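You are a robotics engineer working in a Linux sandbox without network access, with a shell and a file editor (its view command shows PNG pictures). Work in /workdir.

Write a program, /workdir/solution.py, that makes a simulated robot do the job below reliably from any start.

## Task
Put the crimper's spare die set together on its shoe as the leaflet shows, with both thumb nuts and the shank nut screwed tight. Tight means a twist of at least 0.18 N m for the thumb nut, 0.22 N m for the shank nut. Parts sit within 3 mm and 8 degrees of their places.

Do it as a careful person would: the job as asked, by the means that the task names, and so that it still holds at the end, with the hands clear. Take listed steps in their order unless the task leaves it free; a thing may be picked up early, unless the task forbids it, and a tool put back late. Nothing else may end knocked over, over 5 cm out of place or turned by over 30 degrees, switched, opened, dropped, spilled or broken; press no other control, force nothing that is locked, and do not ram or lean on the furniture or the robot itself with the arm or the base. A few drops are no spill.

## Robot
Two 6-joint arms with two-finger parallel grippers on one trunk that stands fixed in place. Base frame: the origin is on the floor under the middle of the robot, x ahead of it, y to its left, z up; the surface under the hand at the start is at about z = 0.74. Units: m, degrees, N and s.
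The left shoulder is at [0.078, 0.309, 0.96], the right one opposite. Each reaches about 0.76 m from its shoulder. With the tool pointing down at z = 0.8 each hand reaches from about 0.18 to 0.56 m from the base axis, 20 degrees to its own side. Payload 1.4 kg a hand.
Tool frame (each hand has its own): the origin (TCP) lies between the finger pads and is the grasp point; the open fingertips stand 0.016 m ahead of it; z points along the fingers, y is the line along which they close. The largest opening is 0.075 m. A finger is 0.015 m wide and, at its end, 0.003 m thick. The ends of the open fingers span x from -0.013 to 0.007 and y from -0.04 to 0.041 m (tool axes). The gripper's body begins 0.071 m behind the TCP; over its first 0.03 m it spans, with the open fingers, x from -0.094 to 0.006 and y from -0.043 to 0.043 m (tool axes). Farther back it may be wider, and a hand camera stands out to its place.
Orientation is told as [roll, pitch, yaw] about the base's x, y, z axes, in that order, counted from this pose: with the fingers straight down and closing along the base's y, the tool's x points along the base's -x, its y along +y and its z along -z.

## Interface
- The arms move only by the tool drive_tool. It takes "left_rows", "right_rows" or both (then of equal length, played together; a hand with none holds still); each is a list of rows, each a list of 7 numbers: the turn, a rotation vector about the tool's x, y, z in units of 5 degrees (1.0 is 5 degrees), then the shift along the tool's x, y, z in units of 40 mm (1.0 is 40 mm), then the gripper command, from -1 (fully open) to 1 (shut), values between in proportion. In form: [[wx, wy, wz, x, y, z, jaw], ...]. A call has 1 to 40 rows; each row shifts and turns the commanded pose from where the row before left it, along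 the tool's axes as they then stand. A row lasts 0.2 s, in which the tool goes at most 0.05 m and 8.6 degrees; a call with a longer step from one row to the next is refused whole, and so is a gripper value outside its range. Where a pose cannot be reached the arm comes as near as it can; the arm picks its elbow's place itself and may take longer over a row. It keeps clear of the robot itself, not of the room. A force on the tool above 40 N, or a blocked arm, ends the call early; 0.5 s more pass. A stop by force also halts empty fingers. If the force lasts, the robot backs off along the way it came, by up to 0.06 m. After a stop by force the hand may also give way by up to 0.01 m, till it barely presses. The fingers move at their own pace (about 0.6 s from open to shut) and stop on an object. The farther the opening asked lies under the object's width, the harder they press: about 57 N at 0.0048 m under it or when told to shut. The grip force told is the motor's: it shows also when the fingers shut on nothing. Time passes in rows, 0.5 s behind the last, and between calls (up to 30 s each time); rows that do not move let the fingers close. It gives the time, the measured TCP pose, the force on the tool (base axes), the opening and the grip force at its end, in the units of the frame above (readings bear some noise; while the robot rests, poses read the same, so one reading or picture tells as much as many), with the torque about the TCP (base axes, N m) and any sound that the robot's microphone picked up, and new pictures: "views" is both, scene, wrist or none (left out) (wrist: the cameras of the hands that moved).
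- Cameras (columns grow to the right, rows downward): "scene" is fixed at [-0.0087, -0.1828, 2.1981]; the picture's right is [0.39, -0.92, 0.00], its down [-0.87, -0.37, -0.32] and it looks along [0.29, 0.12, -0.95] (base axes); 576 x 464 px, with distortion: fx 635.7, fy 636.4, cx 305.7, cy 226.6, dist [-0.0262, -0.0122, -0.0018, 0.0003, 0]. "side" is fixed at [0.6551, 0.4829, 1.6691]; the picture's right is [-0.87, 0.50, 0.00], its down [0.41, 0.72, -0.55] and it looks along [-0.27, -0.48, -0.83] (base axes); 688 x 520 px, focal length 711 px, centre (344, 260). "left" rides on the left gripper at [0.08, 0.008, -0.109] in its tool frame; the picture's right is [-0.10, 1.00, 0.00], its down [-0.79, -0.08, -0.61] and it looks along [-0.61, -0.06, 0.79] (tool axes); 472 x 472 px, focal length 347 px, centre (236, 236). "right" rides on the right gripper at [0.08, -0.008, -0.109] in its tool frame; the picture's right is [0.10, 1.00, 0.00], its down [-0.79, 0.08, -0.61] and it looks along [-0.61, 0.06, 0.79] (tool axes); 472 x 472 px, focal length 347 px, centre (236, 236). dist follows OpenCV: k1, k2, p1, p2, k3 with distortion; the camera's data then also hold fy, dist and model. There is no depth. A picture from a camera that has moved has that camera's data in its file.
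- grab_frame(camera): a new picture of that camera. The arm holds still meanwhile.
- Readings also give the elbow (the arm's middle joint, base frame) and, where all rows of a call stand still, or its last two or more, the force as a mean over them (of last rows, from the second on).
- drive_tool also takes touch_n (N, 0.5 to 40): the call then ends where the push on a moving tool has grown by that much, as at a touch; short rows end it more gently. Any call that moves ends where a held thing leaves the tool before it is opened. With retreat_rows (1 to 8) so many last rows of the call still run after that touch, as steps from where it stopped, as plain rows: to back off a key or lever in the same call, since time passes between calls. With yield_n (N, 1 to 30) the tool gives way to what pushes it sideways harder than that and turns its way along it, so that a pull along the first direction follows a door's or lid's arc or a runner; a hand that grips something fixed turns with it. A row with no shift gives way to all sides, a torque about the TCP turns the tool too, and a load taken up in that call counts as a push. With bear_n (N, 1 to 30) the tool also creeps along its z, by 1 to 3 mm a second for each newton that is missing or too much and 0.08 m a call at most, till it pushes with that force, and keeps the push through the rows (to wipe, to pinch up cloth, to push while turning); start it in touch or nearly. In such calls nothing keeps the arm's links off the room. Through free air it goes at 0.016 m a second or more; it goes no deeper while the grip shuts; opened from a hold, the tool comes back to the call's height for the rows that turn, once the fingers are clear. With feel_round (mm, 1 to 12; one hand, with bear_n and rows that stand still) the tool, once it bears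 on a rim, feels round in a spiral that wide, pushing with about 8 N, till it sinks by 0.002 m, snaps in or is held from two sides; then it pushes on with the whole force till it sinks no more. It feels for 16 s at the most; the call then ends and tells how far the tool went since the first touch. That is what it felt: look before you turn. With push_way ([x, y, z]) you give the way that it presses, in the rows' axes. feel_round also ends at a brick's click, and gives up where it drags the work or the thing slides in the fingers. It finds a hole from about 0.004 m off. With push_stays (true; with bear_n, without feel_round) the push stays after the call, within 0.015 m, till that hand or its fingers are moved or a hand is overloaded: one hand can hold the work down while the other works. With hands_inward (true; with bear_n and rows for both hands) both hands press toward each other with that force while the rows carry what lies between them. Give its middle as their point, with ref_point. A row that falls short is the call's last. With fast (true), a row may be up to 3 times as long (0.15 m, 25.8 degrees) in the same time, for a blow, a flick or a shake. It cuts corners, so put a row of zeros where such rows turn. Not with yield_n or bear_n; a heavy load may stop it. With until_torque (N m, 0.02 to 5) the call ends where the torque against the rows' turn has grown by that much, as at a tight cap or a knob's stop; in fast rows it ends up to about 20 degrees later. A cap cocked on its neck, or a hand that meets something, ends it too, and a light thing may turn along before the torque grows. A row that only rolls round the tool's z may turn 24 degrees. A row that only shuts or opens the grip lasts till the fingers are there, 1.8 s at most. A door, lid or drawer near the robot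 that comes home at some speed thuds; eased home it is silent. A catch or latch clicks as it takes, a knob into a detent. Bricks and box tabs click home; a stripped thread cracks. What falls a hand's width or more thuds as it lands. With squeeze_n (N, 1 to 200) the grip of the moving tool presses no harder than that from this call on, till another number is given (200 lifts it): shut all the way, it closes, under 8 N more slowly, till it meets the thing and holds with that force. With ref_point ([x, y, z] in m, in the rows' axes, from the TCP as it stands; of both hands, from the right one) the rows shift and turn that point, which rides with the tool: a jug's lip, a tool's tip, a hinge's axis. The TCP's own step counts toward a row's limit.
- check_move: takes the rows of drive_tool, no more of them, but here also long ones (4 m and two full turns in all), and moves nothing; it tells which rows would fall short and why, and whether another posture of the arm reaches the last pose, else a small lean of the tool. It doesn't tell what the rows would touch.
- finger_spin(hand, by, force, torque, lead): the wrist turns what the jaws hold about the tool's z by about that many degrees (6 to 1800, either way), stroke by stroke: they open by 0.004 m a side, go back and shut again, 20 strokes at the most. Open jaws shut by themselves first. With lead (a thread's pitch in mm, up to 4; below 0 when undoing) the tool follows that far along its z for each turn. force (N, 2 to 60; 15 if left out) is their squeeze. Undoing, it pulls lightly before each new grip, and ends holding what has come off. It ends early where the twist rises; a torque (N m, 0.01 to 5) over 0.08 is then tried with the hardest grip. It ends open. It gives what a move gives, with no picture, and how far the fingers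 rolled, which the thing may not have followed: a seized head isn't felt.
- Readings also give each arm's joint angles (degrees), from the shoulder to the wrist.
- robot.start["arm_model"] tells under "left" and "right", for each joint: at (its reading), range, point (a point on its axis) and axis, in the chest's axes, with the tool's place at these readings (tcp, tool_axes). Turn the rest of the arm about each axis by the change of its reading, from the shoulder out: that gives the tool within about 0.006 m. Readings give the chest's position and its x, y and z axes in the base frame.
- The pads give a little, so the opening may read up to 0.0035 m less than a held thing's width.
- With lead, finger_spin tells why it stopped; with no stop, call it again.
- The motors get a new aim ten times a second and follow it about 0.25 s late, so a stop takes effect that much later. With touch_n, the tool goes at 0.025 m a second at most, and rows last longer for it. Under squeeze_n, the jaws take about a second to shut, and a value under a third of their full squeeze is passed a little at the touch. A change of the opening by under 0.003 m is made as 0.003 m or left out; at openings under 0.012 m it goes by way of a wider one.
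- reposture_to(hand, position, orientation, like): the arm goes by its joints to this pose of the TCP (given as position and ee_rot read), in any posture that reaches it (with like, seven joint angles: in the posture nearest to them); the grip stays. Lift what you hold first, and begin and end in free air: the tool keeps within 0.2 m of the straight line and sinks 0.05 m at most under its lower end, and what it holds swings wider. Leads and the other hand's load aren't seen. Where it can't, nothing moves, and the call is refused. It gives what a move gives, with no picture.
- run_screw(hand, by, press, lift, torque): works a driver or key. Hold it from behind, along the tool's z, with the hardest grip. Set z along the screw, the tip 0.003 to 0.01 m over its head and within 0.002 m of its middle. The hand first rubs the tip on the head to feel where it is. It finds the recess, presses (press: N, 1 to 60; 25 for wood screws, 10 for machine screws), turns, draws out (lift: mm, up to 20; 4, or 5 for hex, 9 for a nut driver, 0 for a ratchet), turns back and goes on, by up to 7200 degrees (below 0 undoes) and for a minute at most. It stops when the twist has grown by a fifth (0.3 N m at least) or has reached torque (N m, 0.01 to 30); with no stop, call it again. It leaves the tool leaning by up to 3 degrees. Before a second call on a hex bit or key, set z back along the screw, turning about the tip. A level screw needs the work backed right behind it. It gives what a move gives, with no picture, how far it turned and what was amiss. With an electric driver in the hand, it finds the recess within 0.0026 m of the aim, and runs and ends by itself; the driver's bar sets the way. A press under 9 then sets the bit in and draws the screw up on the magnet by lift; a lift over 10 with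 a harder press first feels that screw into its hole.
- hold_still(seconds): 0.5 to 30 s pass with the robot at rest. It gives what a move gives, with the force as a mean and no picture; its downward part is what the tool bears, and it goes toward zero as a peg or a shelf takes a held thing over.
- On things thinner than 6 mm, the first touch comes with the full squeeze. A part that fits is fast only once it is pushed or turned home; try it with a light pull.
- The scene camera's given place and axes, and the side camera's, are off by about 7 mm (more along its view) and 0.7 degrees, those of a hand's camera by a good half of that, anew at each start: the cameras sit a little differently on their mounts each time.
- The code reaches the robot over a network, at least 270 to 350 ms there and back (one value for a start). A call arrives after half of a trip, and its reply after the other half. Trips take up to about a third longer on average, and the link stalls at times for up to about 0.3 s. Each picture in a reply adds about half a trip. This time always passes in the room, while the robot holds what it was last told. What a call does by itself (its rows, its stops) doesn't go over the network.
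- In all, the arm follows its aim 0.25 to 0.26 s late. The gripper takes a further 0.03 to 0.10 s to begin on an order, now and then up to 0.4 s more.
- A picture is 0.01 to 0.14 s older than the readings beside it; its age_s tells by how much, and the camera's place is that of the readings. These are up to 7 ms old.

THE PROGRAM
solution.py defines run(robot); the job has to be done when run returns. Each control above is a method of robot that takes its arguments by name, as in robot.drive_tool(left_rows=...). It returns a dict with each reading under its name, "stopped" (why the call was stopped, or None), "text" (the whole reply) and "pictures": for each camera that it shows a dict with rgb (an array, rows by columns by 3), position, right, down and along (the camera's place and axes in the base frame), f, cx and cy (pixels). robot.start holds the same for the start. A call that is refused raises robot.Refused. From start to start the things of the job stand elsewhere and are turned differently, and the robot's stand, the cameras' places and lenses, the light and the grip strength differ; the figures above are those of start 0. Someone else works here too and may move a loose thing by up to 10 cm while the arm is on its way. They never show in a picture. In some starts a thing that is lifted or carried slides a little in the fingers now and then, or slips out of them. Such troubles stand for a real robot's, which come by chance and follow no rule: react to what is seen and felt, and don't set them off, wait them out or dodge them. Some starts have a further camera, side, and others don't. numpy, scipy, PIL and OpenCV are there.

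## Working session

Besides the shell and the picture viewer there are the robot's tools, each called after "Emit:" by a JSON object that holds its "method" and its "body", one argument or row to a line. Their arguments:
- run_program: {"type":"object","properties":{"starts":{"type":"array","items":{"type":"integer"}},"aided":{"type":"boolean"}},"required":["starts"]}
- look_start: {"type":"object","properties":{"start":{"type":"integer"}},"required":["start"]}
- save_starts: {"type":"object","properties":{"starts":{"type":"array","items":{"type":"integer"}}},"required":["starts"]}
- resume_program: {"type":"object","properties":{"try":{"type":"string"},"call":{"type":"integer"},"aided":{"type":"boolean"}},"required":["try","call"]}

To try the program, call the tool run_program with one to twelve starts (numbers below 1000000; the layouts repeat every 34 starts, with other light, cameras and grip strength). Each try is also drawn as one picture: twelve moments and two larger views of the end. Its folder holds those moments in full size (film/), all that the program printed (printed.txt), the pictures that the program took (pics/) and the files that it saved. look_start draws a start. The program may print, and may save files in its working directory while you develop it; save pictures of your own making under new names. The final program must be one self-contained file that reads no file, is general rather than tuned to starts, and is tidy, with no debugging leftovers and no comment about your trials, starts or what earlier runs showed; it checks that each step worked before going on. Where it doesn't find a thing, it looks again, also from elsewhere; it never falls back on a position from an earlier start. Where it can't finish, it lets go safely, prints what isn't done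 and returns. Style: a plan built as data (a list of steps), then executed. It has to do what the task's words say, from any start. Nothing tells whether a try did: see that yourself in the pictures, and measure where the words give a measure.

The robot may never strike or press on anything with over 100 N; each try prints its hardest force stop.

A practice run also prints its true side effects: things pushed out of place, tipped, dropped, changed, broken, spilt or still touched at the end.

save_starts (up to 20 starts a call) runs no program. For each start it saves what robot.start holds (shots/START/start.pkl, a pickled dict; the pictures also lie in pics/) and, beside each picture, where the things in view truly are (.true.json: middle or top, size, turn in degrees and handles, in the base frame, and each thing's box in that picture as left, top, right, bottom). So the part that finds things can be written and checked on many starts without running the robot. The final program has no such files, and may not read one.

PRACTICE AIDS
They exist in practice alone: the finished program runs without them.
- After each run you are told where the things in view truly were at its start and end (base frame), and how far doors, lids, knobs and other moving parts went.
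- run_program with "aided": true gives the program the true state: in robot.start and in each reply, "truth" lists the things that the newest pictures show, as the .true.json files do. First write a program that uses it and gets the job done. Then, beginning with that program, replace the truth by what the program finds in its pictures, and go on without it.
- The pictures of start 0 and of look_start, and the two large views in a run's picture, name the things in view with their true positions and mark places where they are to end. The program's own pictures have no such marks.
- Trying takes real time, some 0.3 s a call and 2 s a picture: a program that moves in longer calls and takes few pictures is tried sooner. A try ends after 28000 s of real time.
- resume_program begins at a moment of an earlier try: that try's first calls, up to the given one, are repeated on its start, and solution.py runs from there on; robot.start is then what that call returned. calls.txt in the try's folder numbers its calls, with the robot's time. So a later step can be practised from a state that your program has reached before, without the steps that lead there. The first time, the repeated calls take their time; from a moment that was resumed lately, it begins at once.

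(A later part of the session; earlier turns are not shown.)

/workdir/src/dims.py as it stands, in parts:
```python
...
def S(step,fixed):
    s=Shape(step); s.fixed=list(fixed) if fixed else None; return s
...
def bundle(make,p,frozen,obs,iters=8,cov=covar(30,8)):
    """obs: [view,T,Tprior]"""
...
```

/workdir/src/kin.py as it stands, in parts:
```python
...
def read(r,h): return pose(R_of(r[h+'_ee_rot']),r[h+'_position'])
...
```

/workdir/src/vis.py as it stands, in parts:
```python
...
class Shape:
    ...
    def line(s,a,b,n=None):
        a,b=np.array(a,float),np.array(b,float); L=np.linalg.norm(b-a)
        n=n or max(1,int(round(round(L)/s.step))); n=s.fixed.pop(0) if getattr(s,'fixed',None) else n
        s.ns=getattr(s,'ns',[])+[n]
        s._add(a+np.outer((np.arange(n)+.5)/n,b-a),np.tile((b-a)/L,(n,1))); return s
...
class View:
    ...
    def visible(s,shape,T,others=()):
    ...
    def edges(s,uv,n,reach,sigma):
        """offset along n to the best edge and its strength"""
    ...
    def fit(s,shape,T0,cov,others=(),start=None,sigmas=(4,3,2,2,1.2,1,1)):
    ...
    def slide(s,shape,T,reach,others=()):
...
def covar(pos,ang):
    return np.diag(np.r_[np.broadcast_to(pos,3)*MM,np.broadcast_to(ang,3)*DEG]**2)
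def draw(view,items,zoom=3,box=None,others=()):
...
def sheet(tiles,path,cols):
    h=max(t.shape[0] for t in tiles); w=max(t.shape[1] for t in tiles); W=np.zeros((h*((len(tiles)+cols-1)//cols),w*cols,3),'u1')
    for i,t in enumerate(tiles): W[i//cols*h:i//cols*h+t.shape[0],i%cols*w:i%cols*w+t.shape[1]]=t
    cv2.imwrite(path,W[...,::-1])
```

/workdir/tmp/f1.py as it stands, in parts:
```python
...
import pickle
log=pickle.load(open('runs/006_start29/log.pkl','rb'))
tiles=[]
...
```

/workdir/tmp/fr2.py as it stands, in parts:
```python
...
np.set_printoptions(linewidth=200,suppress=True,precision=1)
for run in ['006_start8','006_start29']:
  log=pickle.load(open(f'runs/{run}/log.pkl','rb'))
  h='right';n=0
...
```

View /workdir/tmp/a.png

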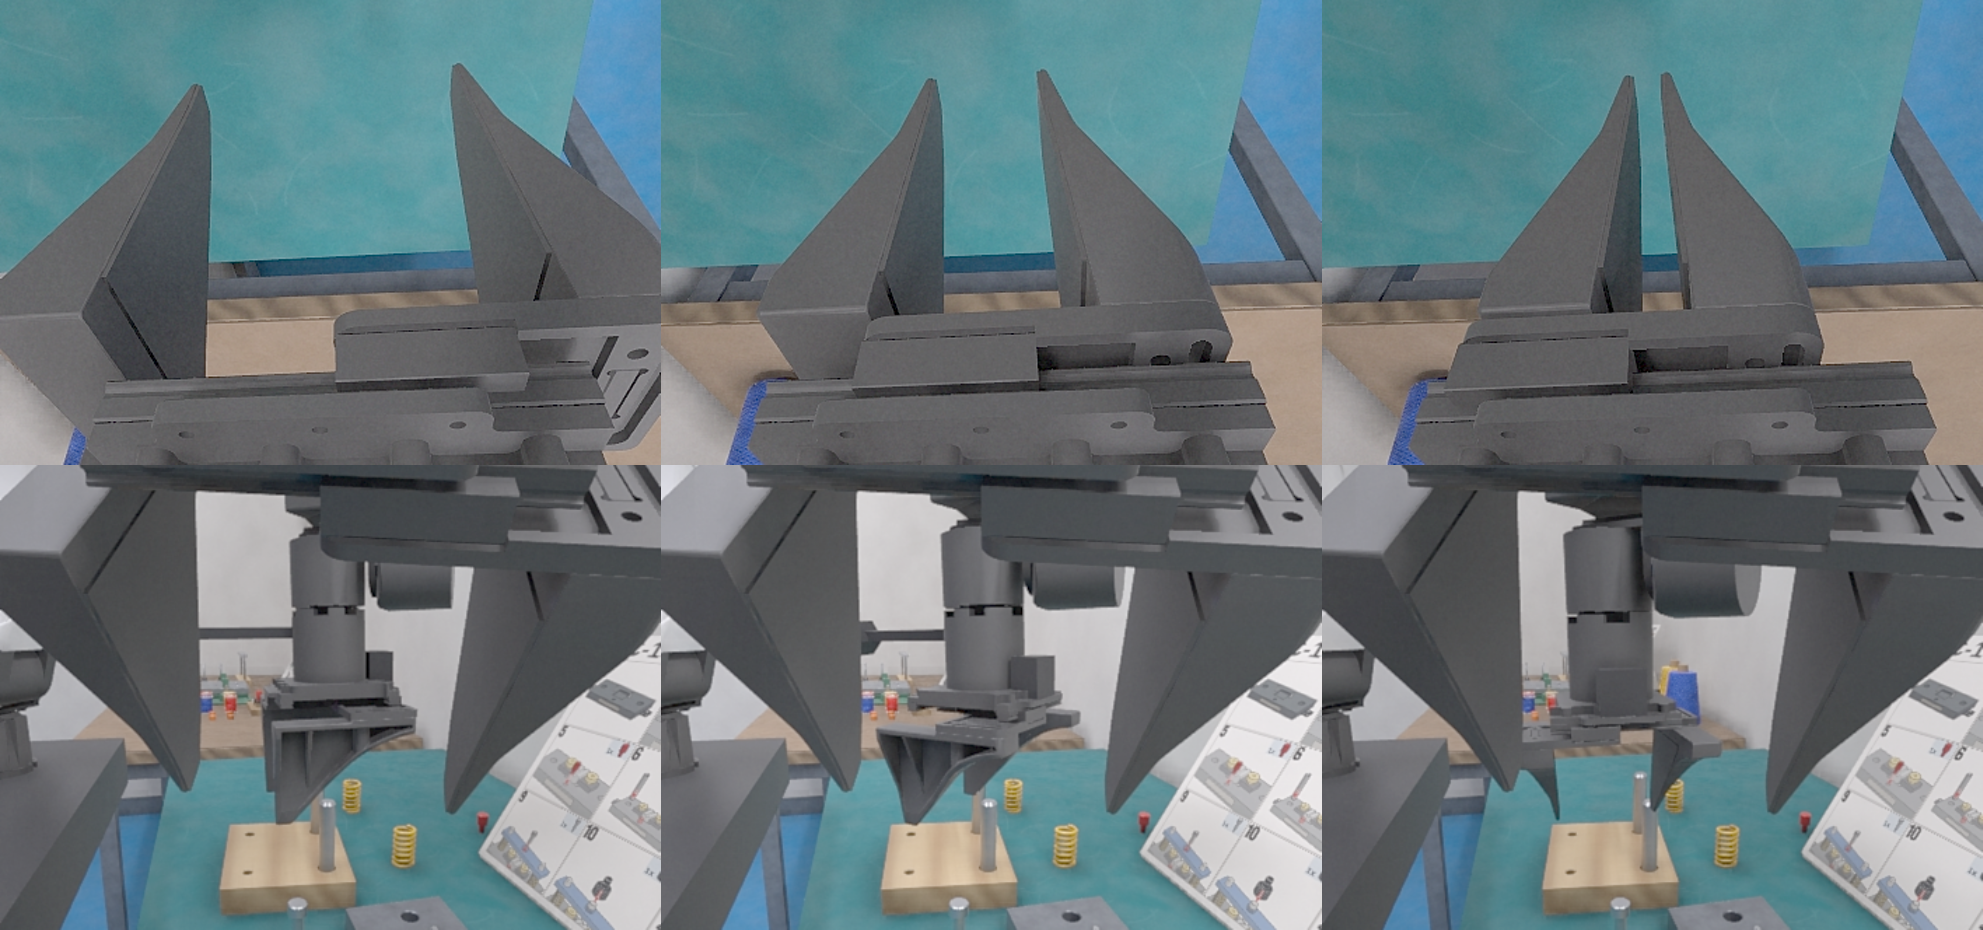

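```bash
cd /workdir && cat > tmp/f2.py <<'E'
import sys; sys.path.insert(0,'/workdir/src')
from dims import *
import pickle
np.set_printoptions(linewidth=200,suppress=True,precision=1)
ZI=[16,8,0,-10,-22,-35]; ZO=[16,6,-2,-10,-20,-32]
def fingers(p,fx=None,w=75):
    s=S(2.5,fx)
    for k in(-1,1):
        I=[(p['x%d'%i],k*w/2,z) for i,z in enumerate(ZI)]; O=[(7,k*(w/2+p['t%d'%i]),z) for i,z in enumerate(ZO)]
        for L in(I,O):
            for a,b in zip(L,L[1:]): s.line(a,b)
        s.line((7,k*w/2,16),(7,k*(w/2+p['t0']),16),2)
    return s
p=dict(x0=-4,x1=-11,x2=-17,x3=-25,x4=-37,x5=-50,t0=2,t1=4,t2=6,t3=9,t4=15,t5=24)
obs=[];M={'left':[],'right':[]}
for s in range(34):
    st=pickle.load(open(f'shots/{s}/start.pkl','rb'))
    for h in('left','right'):
        v=View(st['pictures'][h]); T=read(st,h); M[h].append((inv(T)@v.T))
        T1,sc=v.slide(fingers(p),T,22)
        T1,_,sc,_=v.fit(fingers(p),T,covar(3,0.3),start=T1)
        obs.append([v,T1,T,h])
for h in M: print(h,np.mean(M[h],0).round(4).tolist(),(np.std([m[:3,3] for m in M[h]],0)*1000))
p=bundle(fingers,p,[],obs,iters=10,cov=covar(3,0.3))
D=np.array([(inv(o[2])@o[1])[:3,3]*1000 for o in obs])
print(D[::2].mean(0),D[::2].std(0),D[1::2].mean(0),D[1::2].std(0))
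sheet([draw(o[0],[(fingers(p),o[1])],2)[250:680] for o in obs[:4]],'tmp/a.png',2)
E
python tmp/f2.py
```

```text
left [[-0.0974, -0.7871, -0.6091, 0.0802], [0.9952, -0.0771, -0.0595, 0.0076], [-0.0002, -0.612, 0.7908, -0.1097], [0.0, 0.0, 0.0, 1.0]] [0.8 0.7 0.1]
right [[0.0975, -0.787, -0.6092, 0.0801], [0.9952, 0.0771, 0.0596, -0.0078], [0.0001, -0.6121, 0.7908, -0.1098], [0.0, 0.0, 0.0, 1.0]] [0.4 0.3 0.5]
{'x0': -6.24, 'x1': -13.82, 'x2': -19.9, 'x3': -26.19, 'x4': -33.5, 'x5': -48.41, 't0': 2.22, 't1': 4.03, 't2': 5.45, 't3': 6.84, 't4': 14.12, 't5': 23.37} sd [0.4 0.3 0.3 0.2 0.3 0.5 0.1 0.1 0.1 0.1 0.1 0.1] scores [0.7 0.7 0.7 0.7 0.7 0.4 0.7 0.4 0.7 0.7 0.7 0.7 0.7 0.7 0.3 0.4 0.7 0.7 0.7 0.7 0.7 0.7 0.4 0.3 0.7 0.7 0.3 0.7 0.6 0.7 0.7 0.4 0.7 0.7 0.7 0.7 0.7 0.7 0.6 0.6 0.7 0.6 0.7 0.6 0.4 0.5 0.7 0.6 0.6
 0.7 0.7 0.5 0.4 0.7 0.5 0.5 0.6 0.7 0.7 0.6 0.7 0.7 0.4 0.7 0.4 0.7 0.7 0.7]
[-0.6  0.  -2.3] [2.8 2.4 2.4] [-0.4  0.7 -1.8] [3.  3.3 2.4]
```

View /workdir/tmp/a.png

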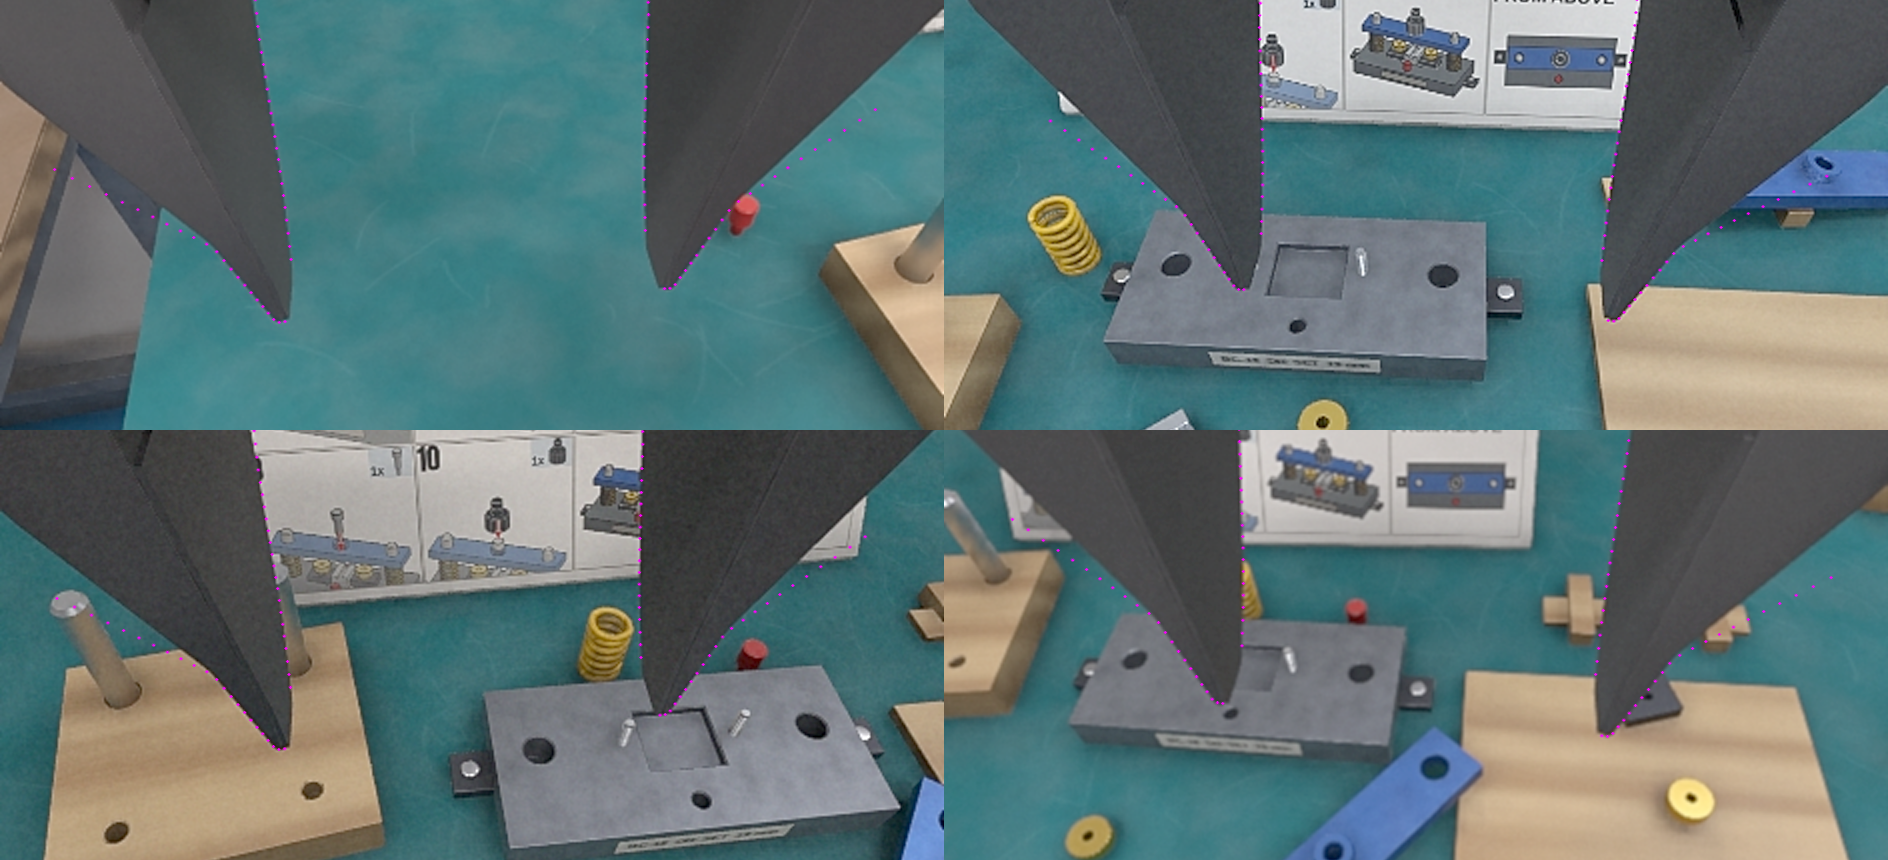

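```bash
cd /workdir && cat > tmp/f2.py <<'E'
import sys; sys.path.insert(0,'/workdir/src')
from dims import *
from scipy.optimize import least_squares
import pickle
np.set_printoptions(linewidth=200,suppress=True,precision=2)
def fingers(p,fx=None,w=75):
    s=S(2.5,fx); zt=p['zt']; w=w+2*p['e']
    for k in(-1,1):
        I=[(p['x%d'%i],k*w/2,z) for i,z in enumerate([zt-1,6,-12,-32])]; O=[(7,k*(w/2+p['t%d'%i]),z) for i,z in enumerate([zt,-9,-32])]
        for L in(I,O):
            for a,b in zip(L,L[1:]): s.line(a,b)
        s.line((7,k*w/2,zt),(7,k*(w/2+p['t0']),zt),2)
    return s
p=dict(x0=-6,x1=-15,x2=-27,x3=-43,t0=2.2,t1=6.5,t2=18,zt=15,e=0.3)
obs=[]
for s in range(34):
    st=pickle.load(open(f'shots/{s}/start.pkl','rb'))
    for h in('left','right'):
        v=View(st['pictures'][h]); T=read(st,h)
        T1,sc=v.slide(fingers(p),T,22)
        T1,_,sc,_=v.fit(fingers(p),T,covar(3,0.3),start=T1)
        obs.append([v,T1,T,h])
p=bundle(fingers,p,['e','zt'],obs,iters=10,cov=covar(3,0.3))
D=np.array([(inv(o[2])@o[1])[:3,3]*1000 for o in obs])
print(np.median(D[::2],0),D[::2].std(0),np.median(D[1::2],0),D[1::2].std(0))
for run in('006_start29','006_start8'):
  log=pickle.load(open(f'runs/{run}/log.pkl','rb'))
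  for hand in('left','right'):
    J=[r for h,q,r in log if r.get('what')=='jaw' and h==hand]
    v=View(J[0]['pictures'][hand]); T=read(J[0],hand)
    T1,sc=v.slide(fingers(p),T,22); T1,_,sc,_=v.fit(fingers(p,w=J[0][hand+'_width']*1000),T,covar(3,0.3),start=T1)
    Z=inv(v.T)@T1; out=[]
    for r in J[:-1]:
        v=View(r['pictures'][hand],np.eye(4)); sh=fingers(p,w=r[hand+'_width']*1000)
        _,X,uv,n,G=v.visible(sh,Z); off,g=v.edges(uv,n,7,4); m=off*n[:,0]
        out.append('%.1f: %5.2f %5.2f |'%(r[hand+'_width']*1000,np.median(m[G<6]),np.median(m[G>=6])))
    print(run,hand,*out)
sheet([draw(o[0],[(fingers(p),o[1])],2)[250:680] for o in obs[:2]],'tmp/a.png',2)
E
python tmp/f2.py | cut -c1-260
```

```text
{'x0': -8.7, 'x1': -16.51, 'x2': -28.17, 'x3': -40.96, 't0': 2.05, 't1': 6.12, 't2': 15.14, 'zt': 15, 'e': 0.3} sd [0.36 0.26 0.23 0.25 0.07 0.07 0.07] scores [0.87 0.92 0.88 0.85 0.93 0.87 0.85 0.5  0.89 0.84 0.83 0.9  0.91 0.89 0.76 0.51 0.81 0.89 0.89 0.88 
 0.88 0.89 0.81 0.91 0.79 0.88 0.87 0.82 0.82 0.82 0.86 0.89 0.56 0.48 0.82 0.85 0.86 0.76 0.85 0.9  0.87 0.89 0.85 0.48 0.85 0.53 0.87 0.89 0.89]
[-0.06 -0.2  -2.25] [3.21 2.52 2.26] [ 0.41  0.24 -1.76] [2.76 2.84 2.94]
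006_start29 left 75.1: -0.00 -0.00 | 59.8: -0.34  0.49 | 44.9: -0.25  0.69 | 29.9: -0.40  0.89 | 19.0: -0.39  0.94 | 8.2: -0.27  1.02 |
006_start29 right 75.1: -0.02  0.00 | 59.8: -0.44  0.30 | 44.9: -0.65  0.35 | 29.9: -0.89  0.36 | 19.0: -1.12  0.32 | 8.2: -1.23  0.23 |
006_start8 left 75.0: -0.03  0.02 | 60.0: -0.35  0.06 | 45.0: -0.55  0.19 | 30.0: -0.59  0.23 | 18.9: -0.94  0.56 | 8.1: -0.94  0.54 |
006_start8 right 75.0:  0.00  0.00 | 60.0: -0.12  0.10 | 45.0: -0.28  0.20 | 30.0: -0.53  0.40 | 18.9: -0.87  0.59 | 8.1: -0.80  0.51 |
```

```bash
cd /workdir && sed -i 's/^p=dict(x0.*/p=dict(x0=-8.7,x1=-16.5,x2=-28,x3=-41,t0=1.9,t1=5.9,t2=15,zt=13.9,e=0.55)/; s/enumerate(\[zt,-9,-32\])/enumerate([zt,-10,-32])/' tmp/f2.py && python tmp/f2.py | cut -c1-160; cat > tmp/f3.py <<'E'
import sys; sys.path.insert(0,'/workdir/src')
from dims import *
import pickle
tiles=[]
for run in('006_start29','006_start8'):
  log=pickle.load(open(f'runs/{run}/log.pkl','rb'))
  for h,q,r in log:
    if r.get('what') in('plate rest','shank nut','curling punch','die clamp','thumb nut') and r['pictures']:
        im=r['pictures'][h]['rgb'][::-1,::-1]; tiles.append((r['what'],(255*(im/255.)**0.7).astype('u1')[150:450,60:410]))
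tiles.sort(key=lambda t:t[0]); print([t[0] for t in tiles])
sheet([t[1] for t in tiles[::2]][:20],'tmp/a.png',5)
E
python tmp/f3.py
```

```text
{'x0': -9.88, 'x1': -16.81, 'x2': -28.53, 'x3': -41.17, 't0': 1.85, 't1': 5.88, 't2': 14.46, 'zt': 13.9, 'e': 0.55} sd [0.39 0.26 0.23 0.25 0.07 0.07 0.07] scor
 0.87 0.88 0.81 0.88 0.76 0.87 0.86 0.82 0.81 0.82 0.86 0.86 0.53 0.51 0.82 0.87 0.86 0.74 0.85 0.9  0.86 0.88 0.85 0.48 0.86 0.49 0.88 0.88 0.91]
[-0.11 -0.15 -1.11] [3.21 2.51 2.24] [ 0.3   0.45 -0.84] [2.79 2.84 2.95]
006_start29 left 75.1: -0.02  0.01 | 59.8: -0.28  0.44 | 44.9: -0.12  0.50 | 29.9: -0.32  0.81 | 19.0: -0.30  0.82 | 8.2: -0.10  0.84 |
006_start29 right 75.1:  0.01 -0.02 | 59.8: -0.54  0.24 | 44.9: -0.62  0.22 | 29.9: -0.96  0.18 | 19.0: -1.04  0.17 | 8.2: -0.92  0.04 |
006_start8 left 75.0: -0.02 -0.00 | 60.0: -0.25  0.07 | 45.0: -0.40  0.05 | 30.0: -0.48  0.18 | 18.9: -0.67  0.46 | 8.1: -0.66  0.49 |
006_start8 right 75.0:  0.03 -0.01 | 60.0: -0.05  0.04 | 45.0: -0.19  0.14 | 30.0: -0.43  0.22 | 18.9: -0.70  0.50 | 8.1: -0.68  0.38 |
['curling punch', 'curling punch', 'curling punch', 'curling punch', 'curling punch', 'curling punch', 'curling punch', 'curling punch', 'die clamp', 'die clamp', 'die clamp', 'die clamp', 'die clamp', 'die clamp', 'die clamp', 'die clamp', 'plate rest', 'plate rest', 'plate rest', 'plate rest', 'shank nut', 'shank nut', 'shank nut', 'shank nut', 'shank nut', 'shank nut', 'shank nut', 'shank nut', 'thumb nut', 'thumb nut', 'thumb nut', 'thumb nut', 'thumb nut', 'thumb nut']
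```

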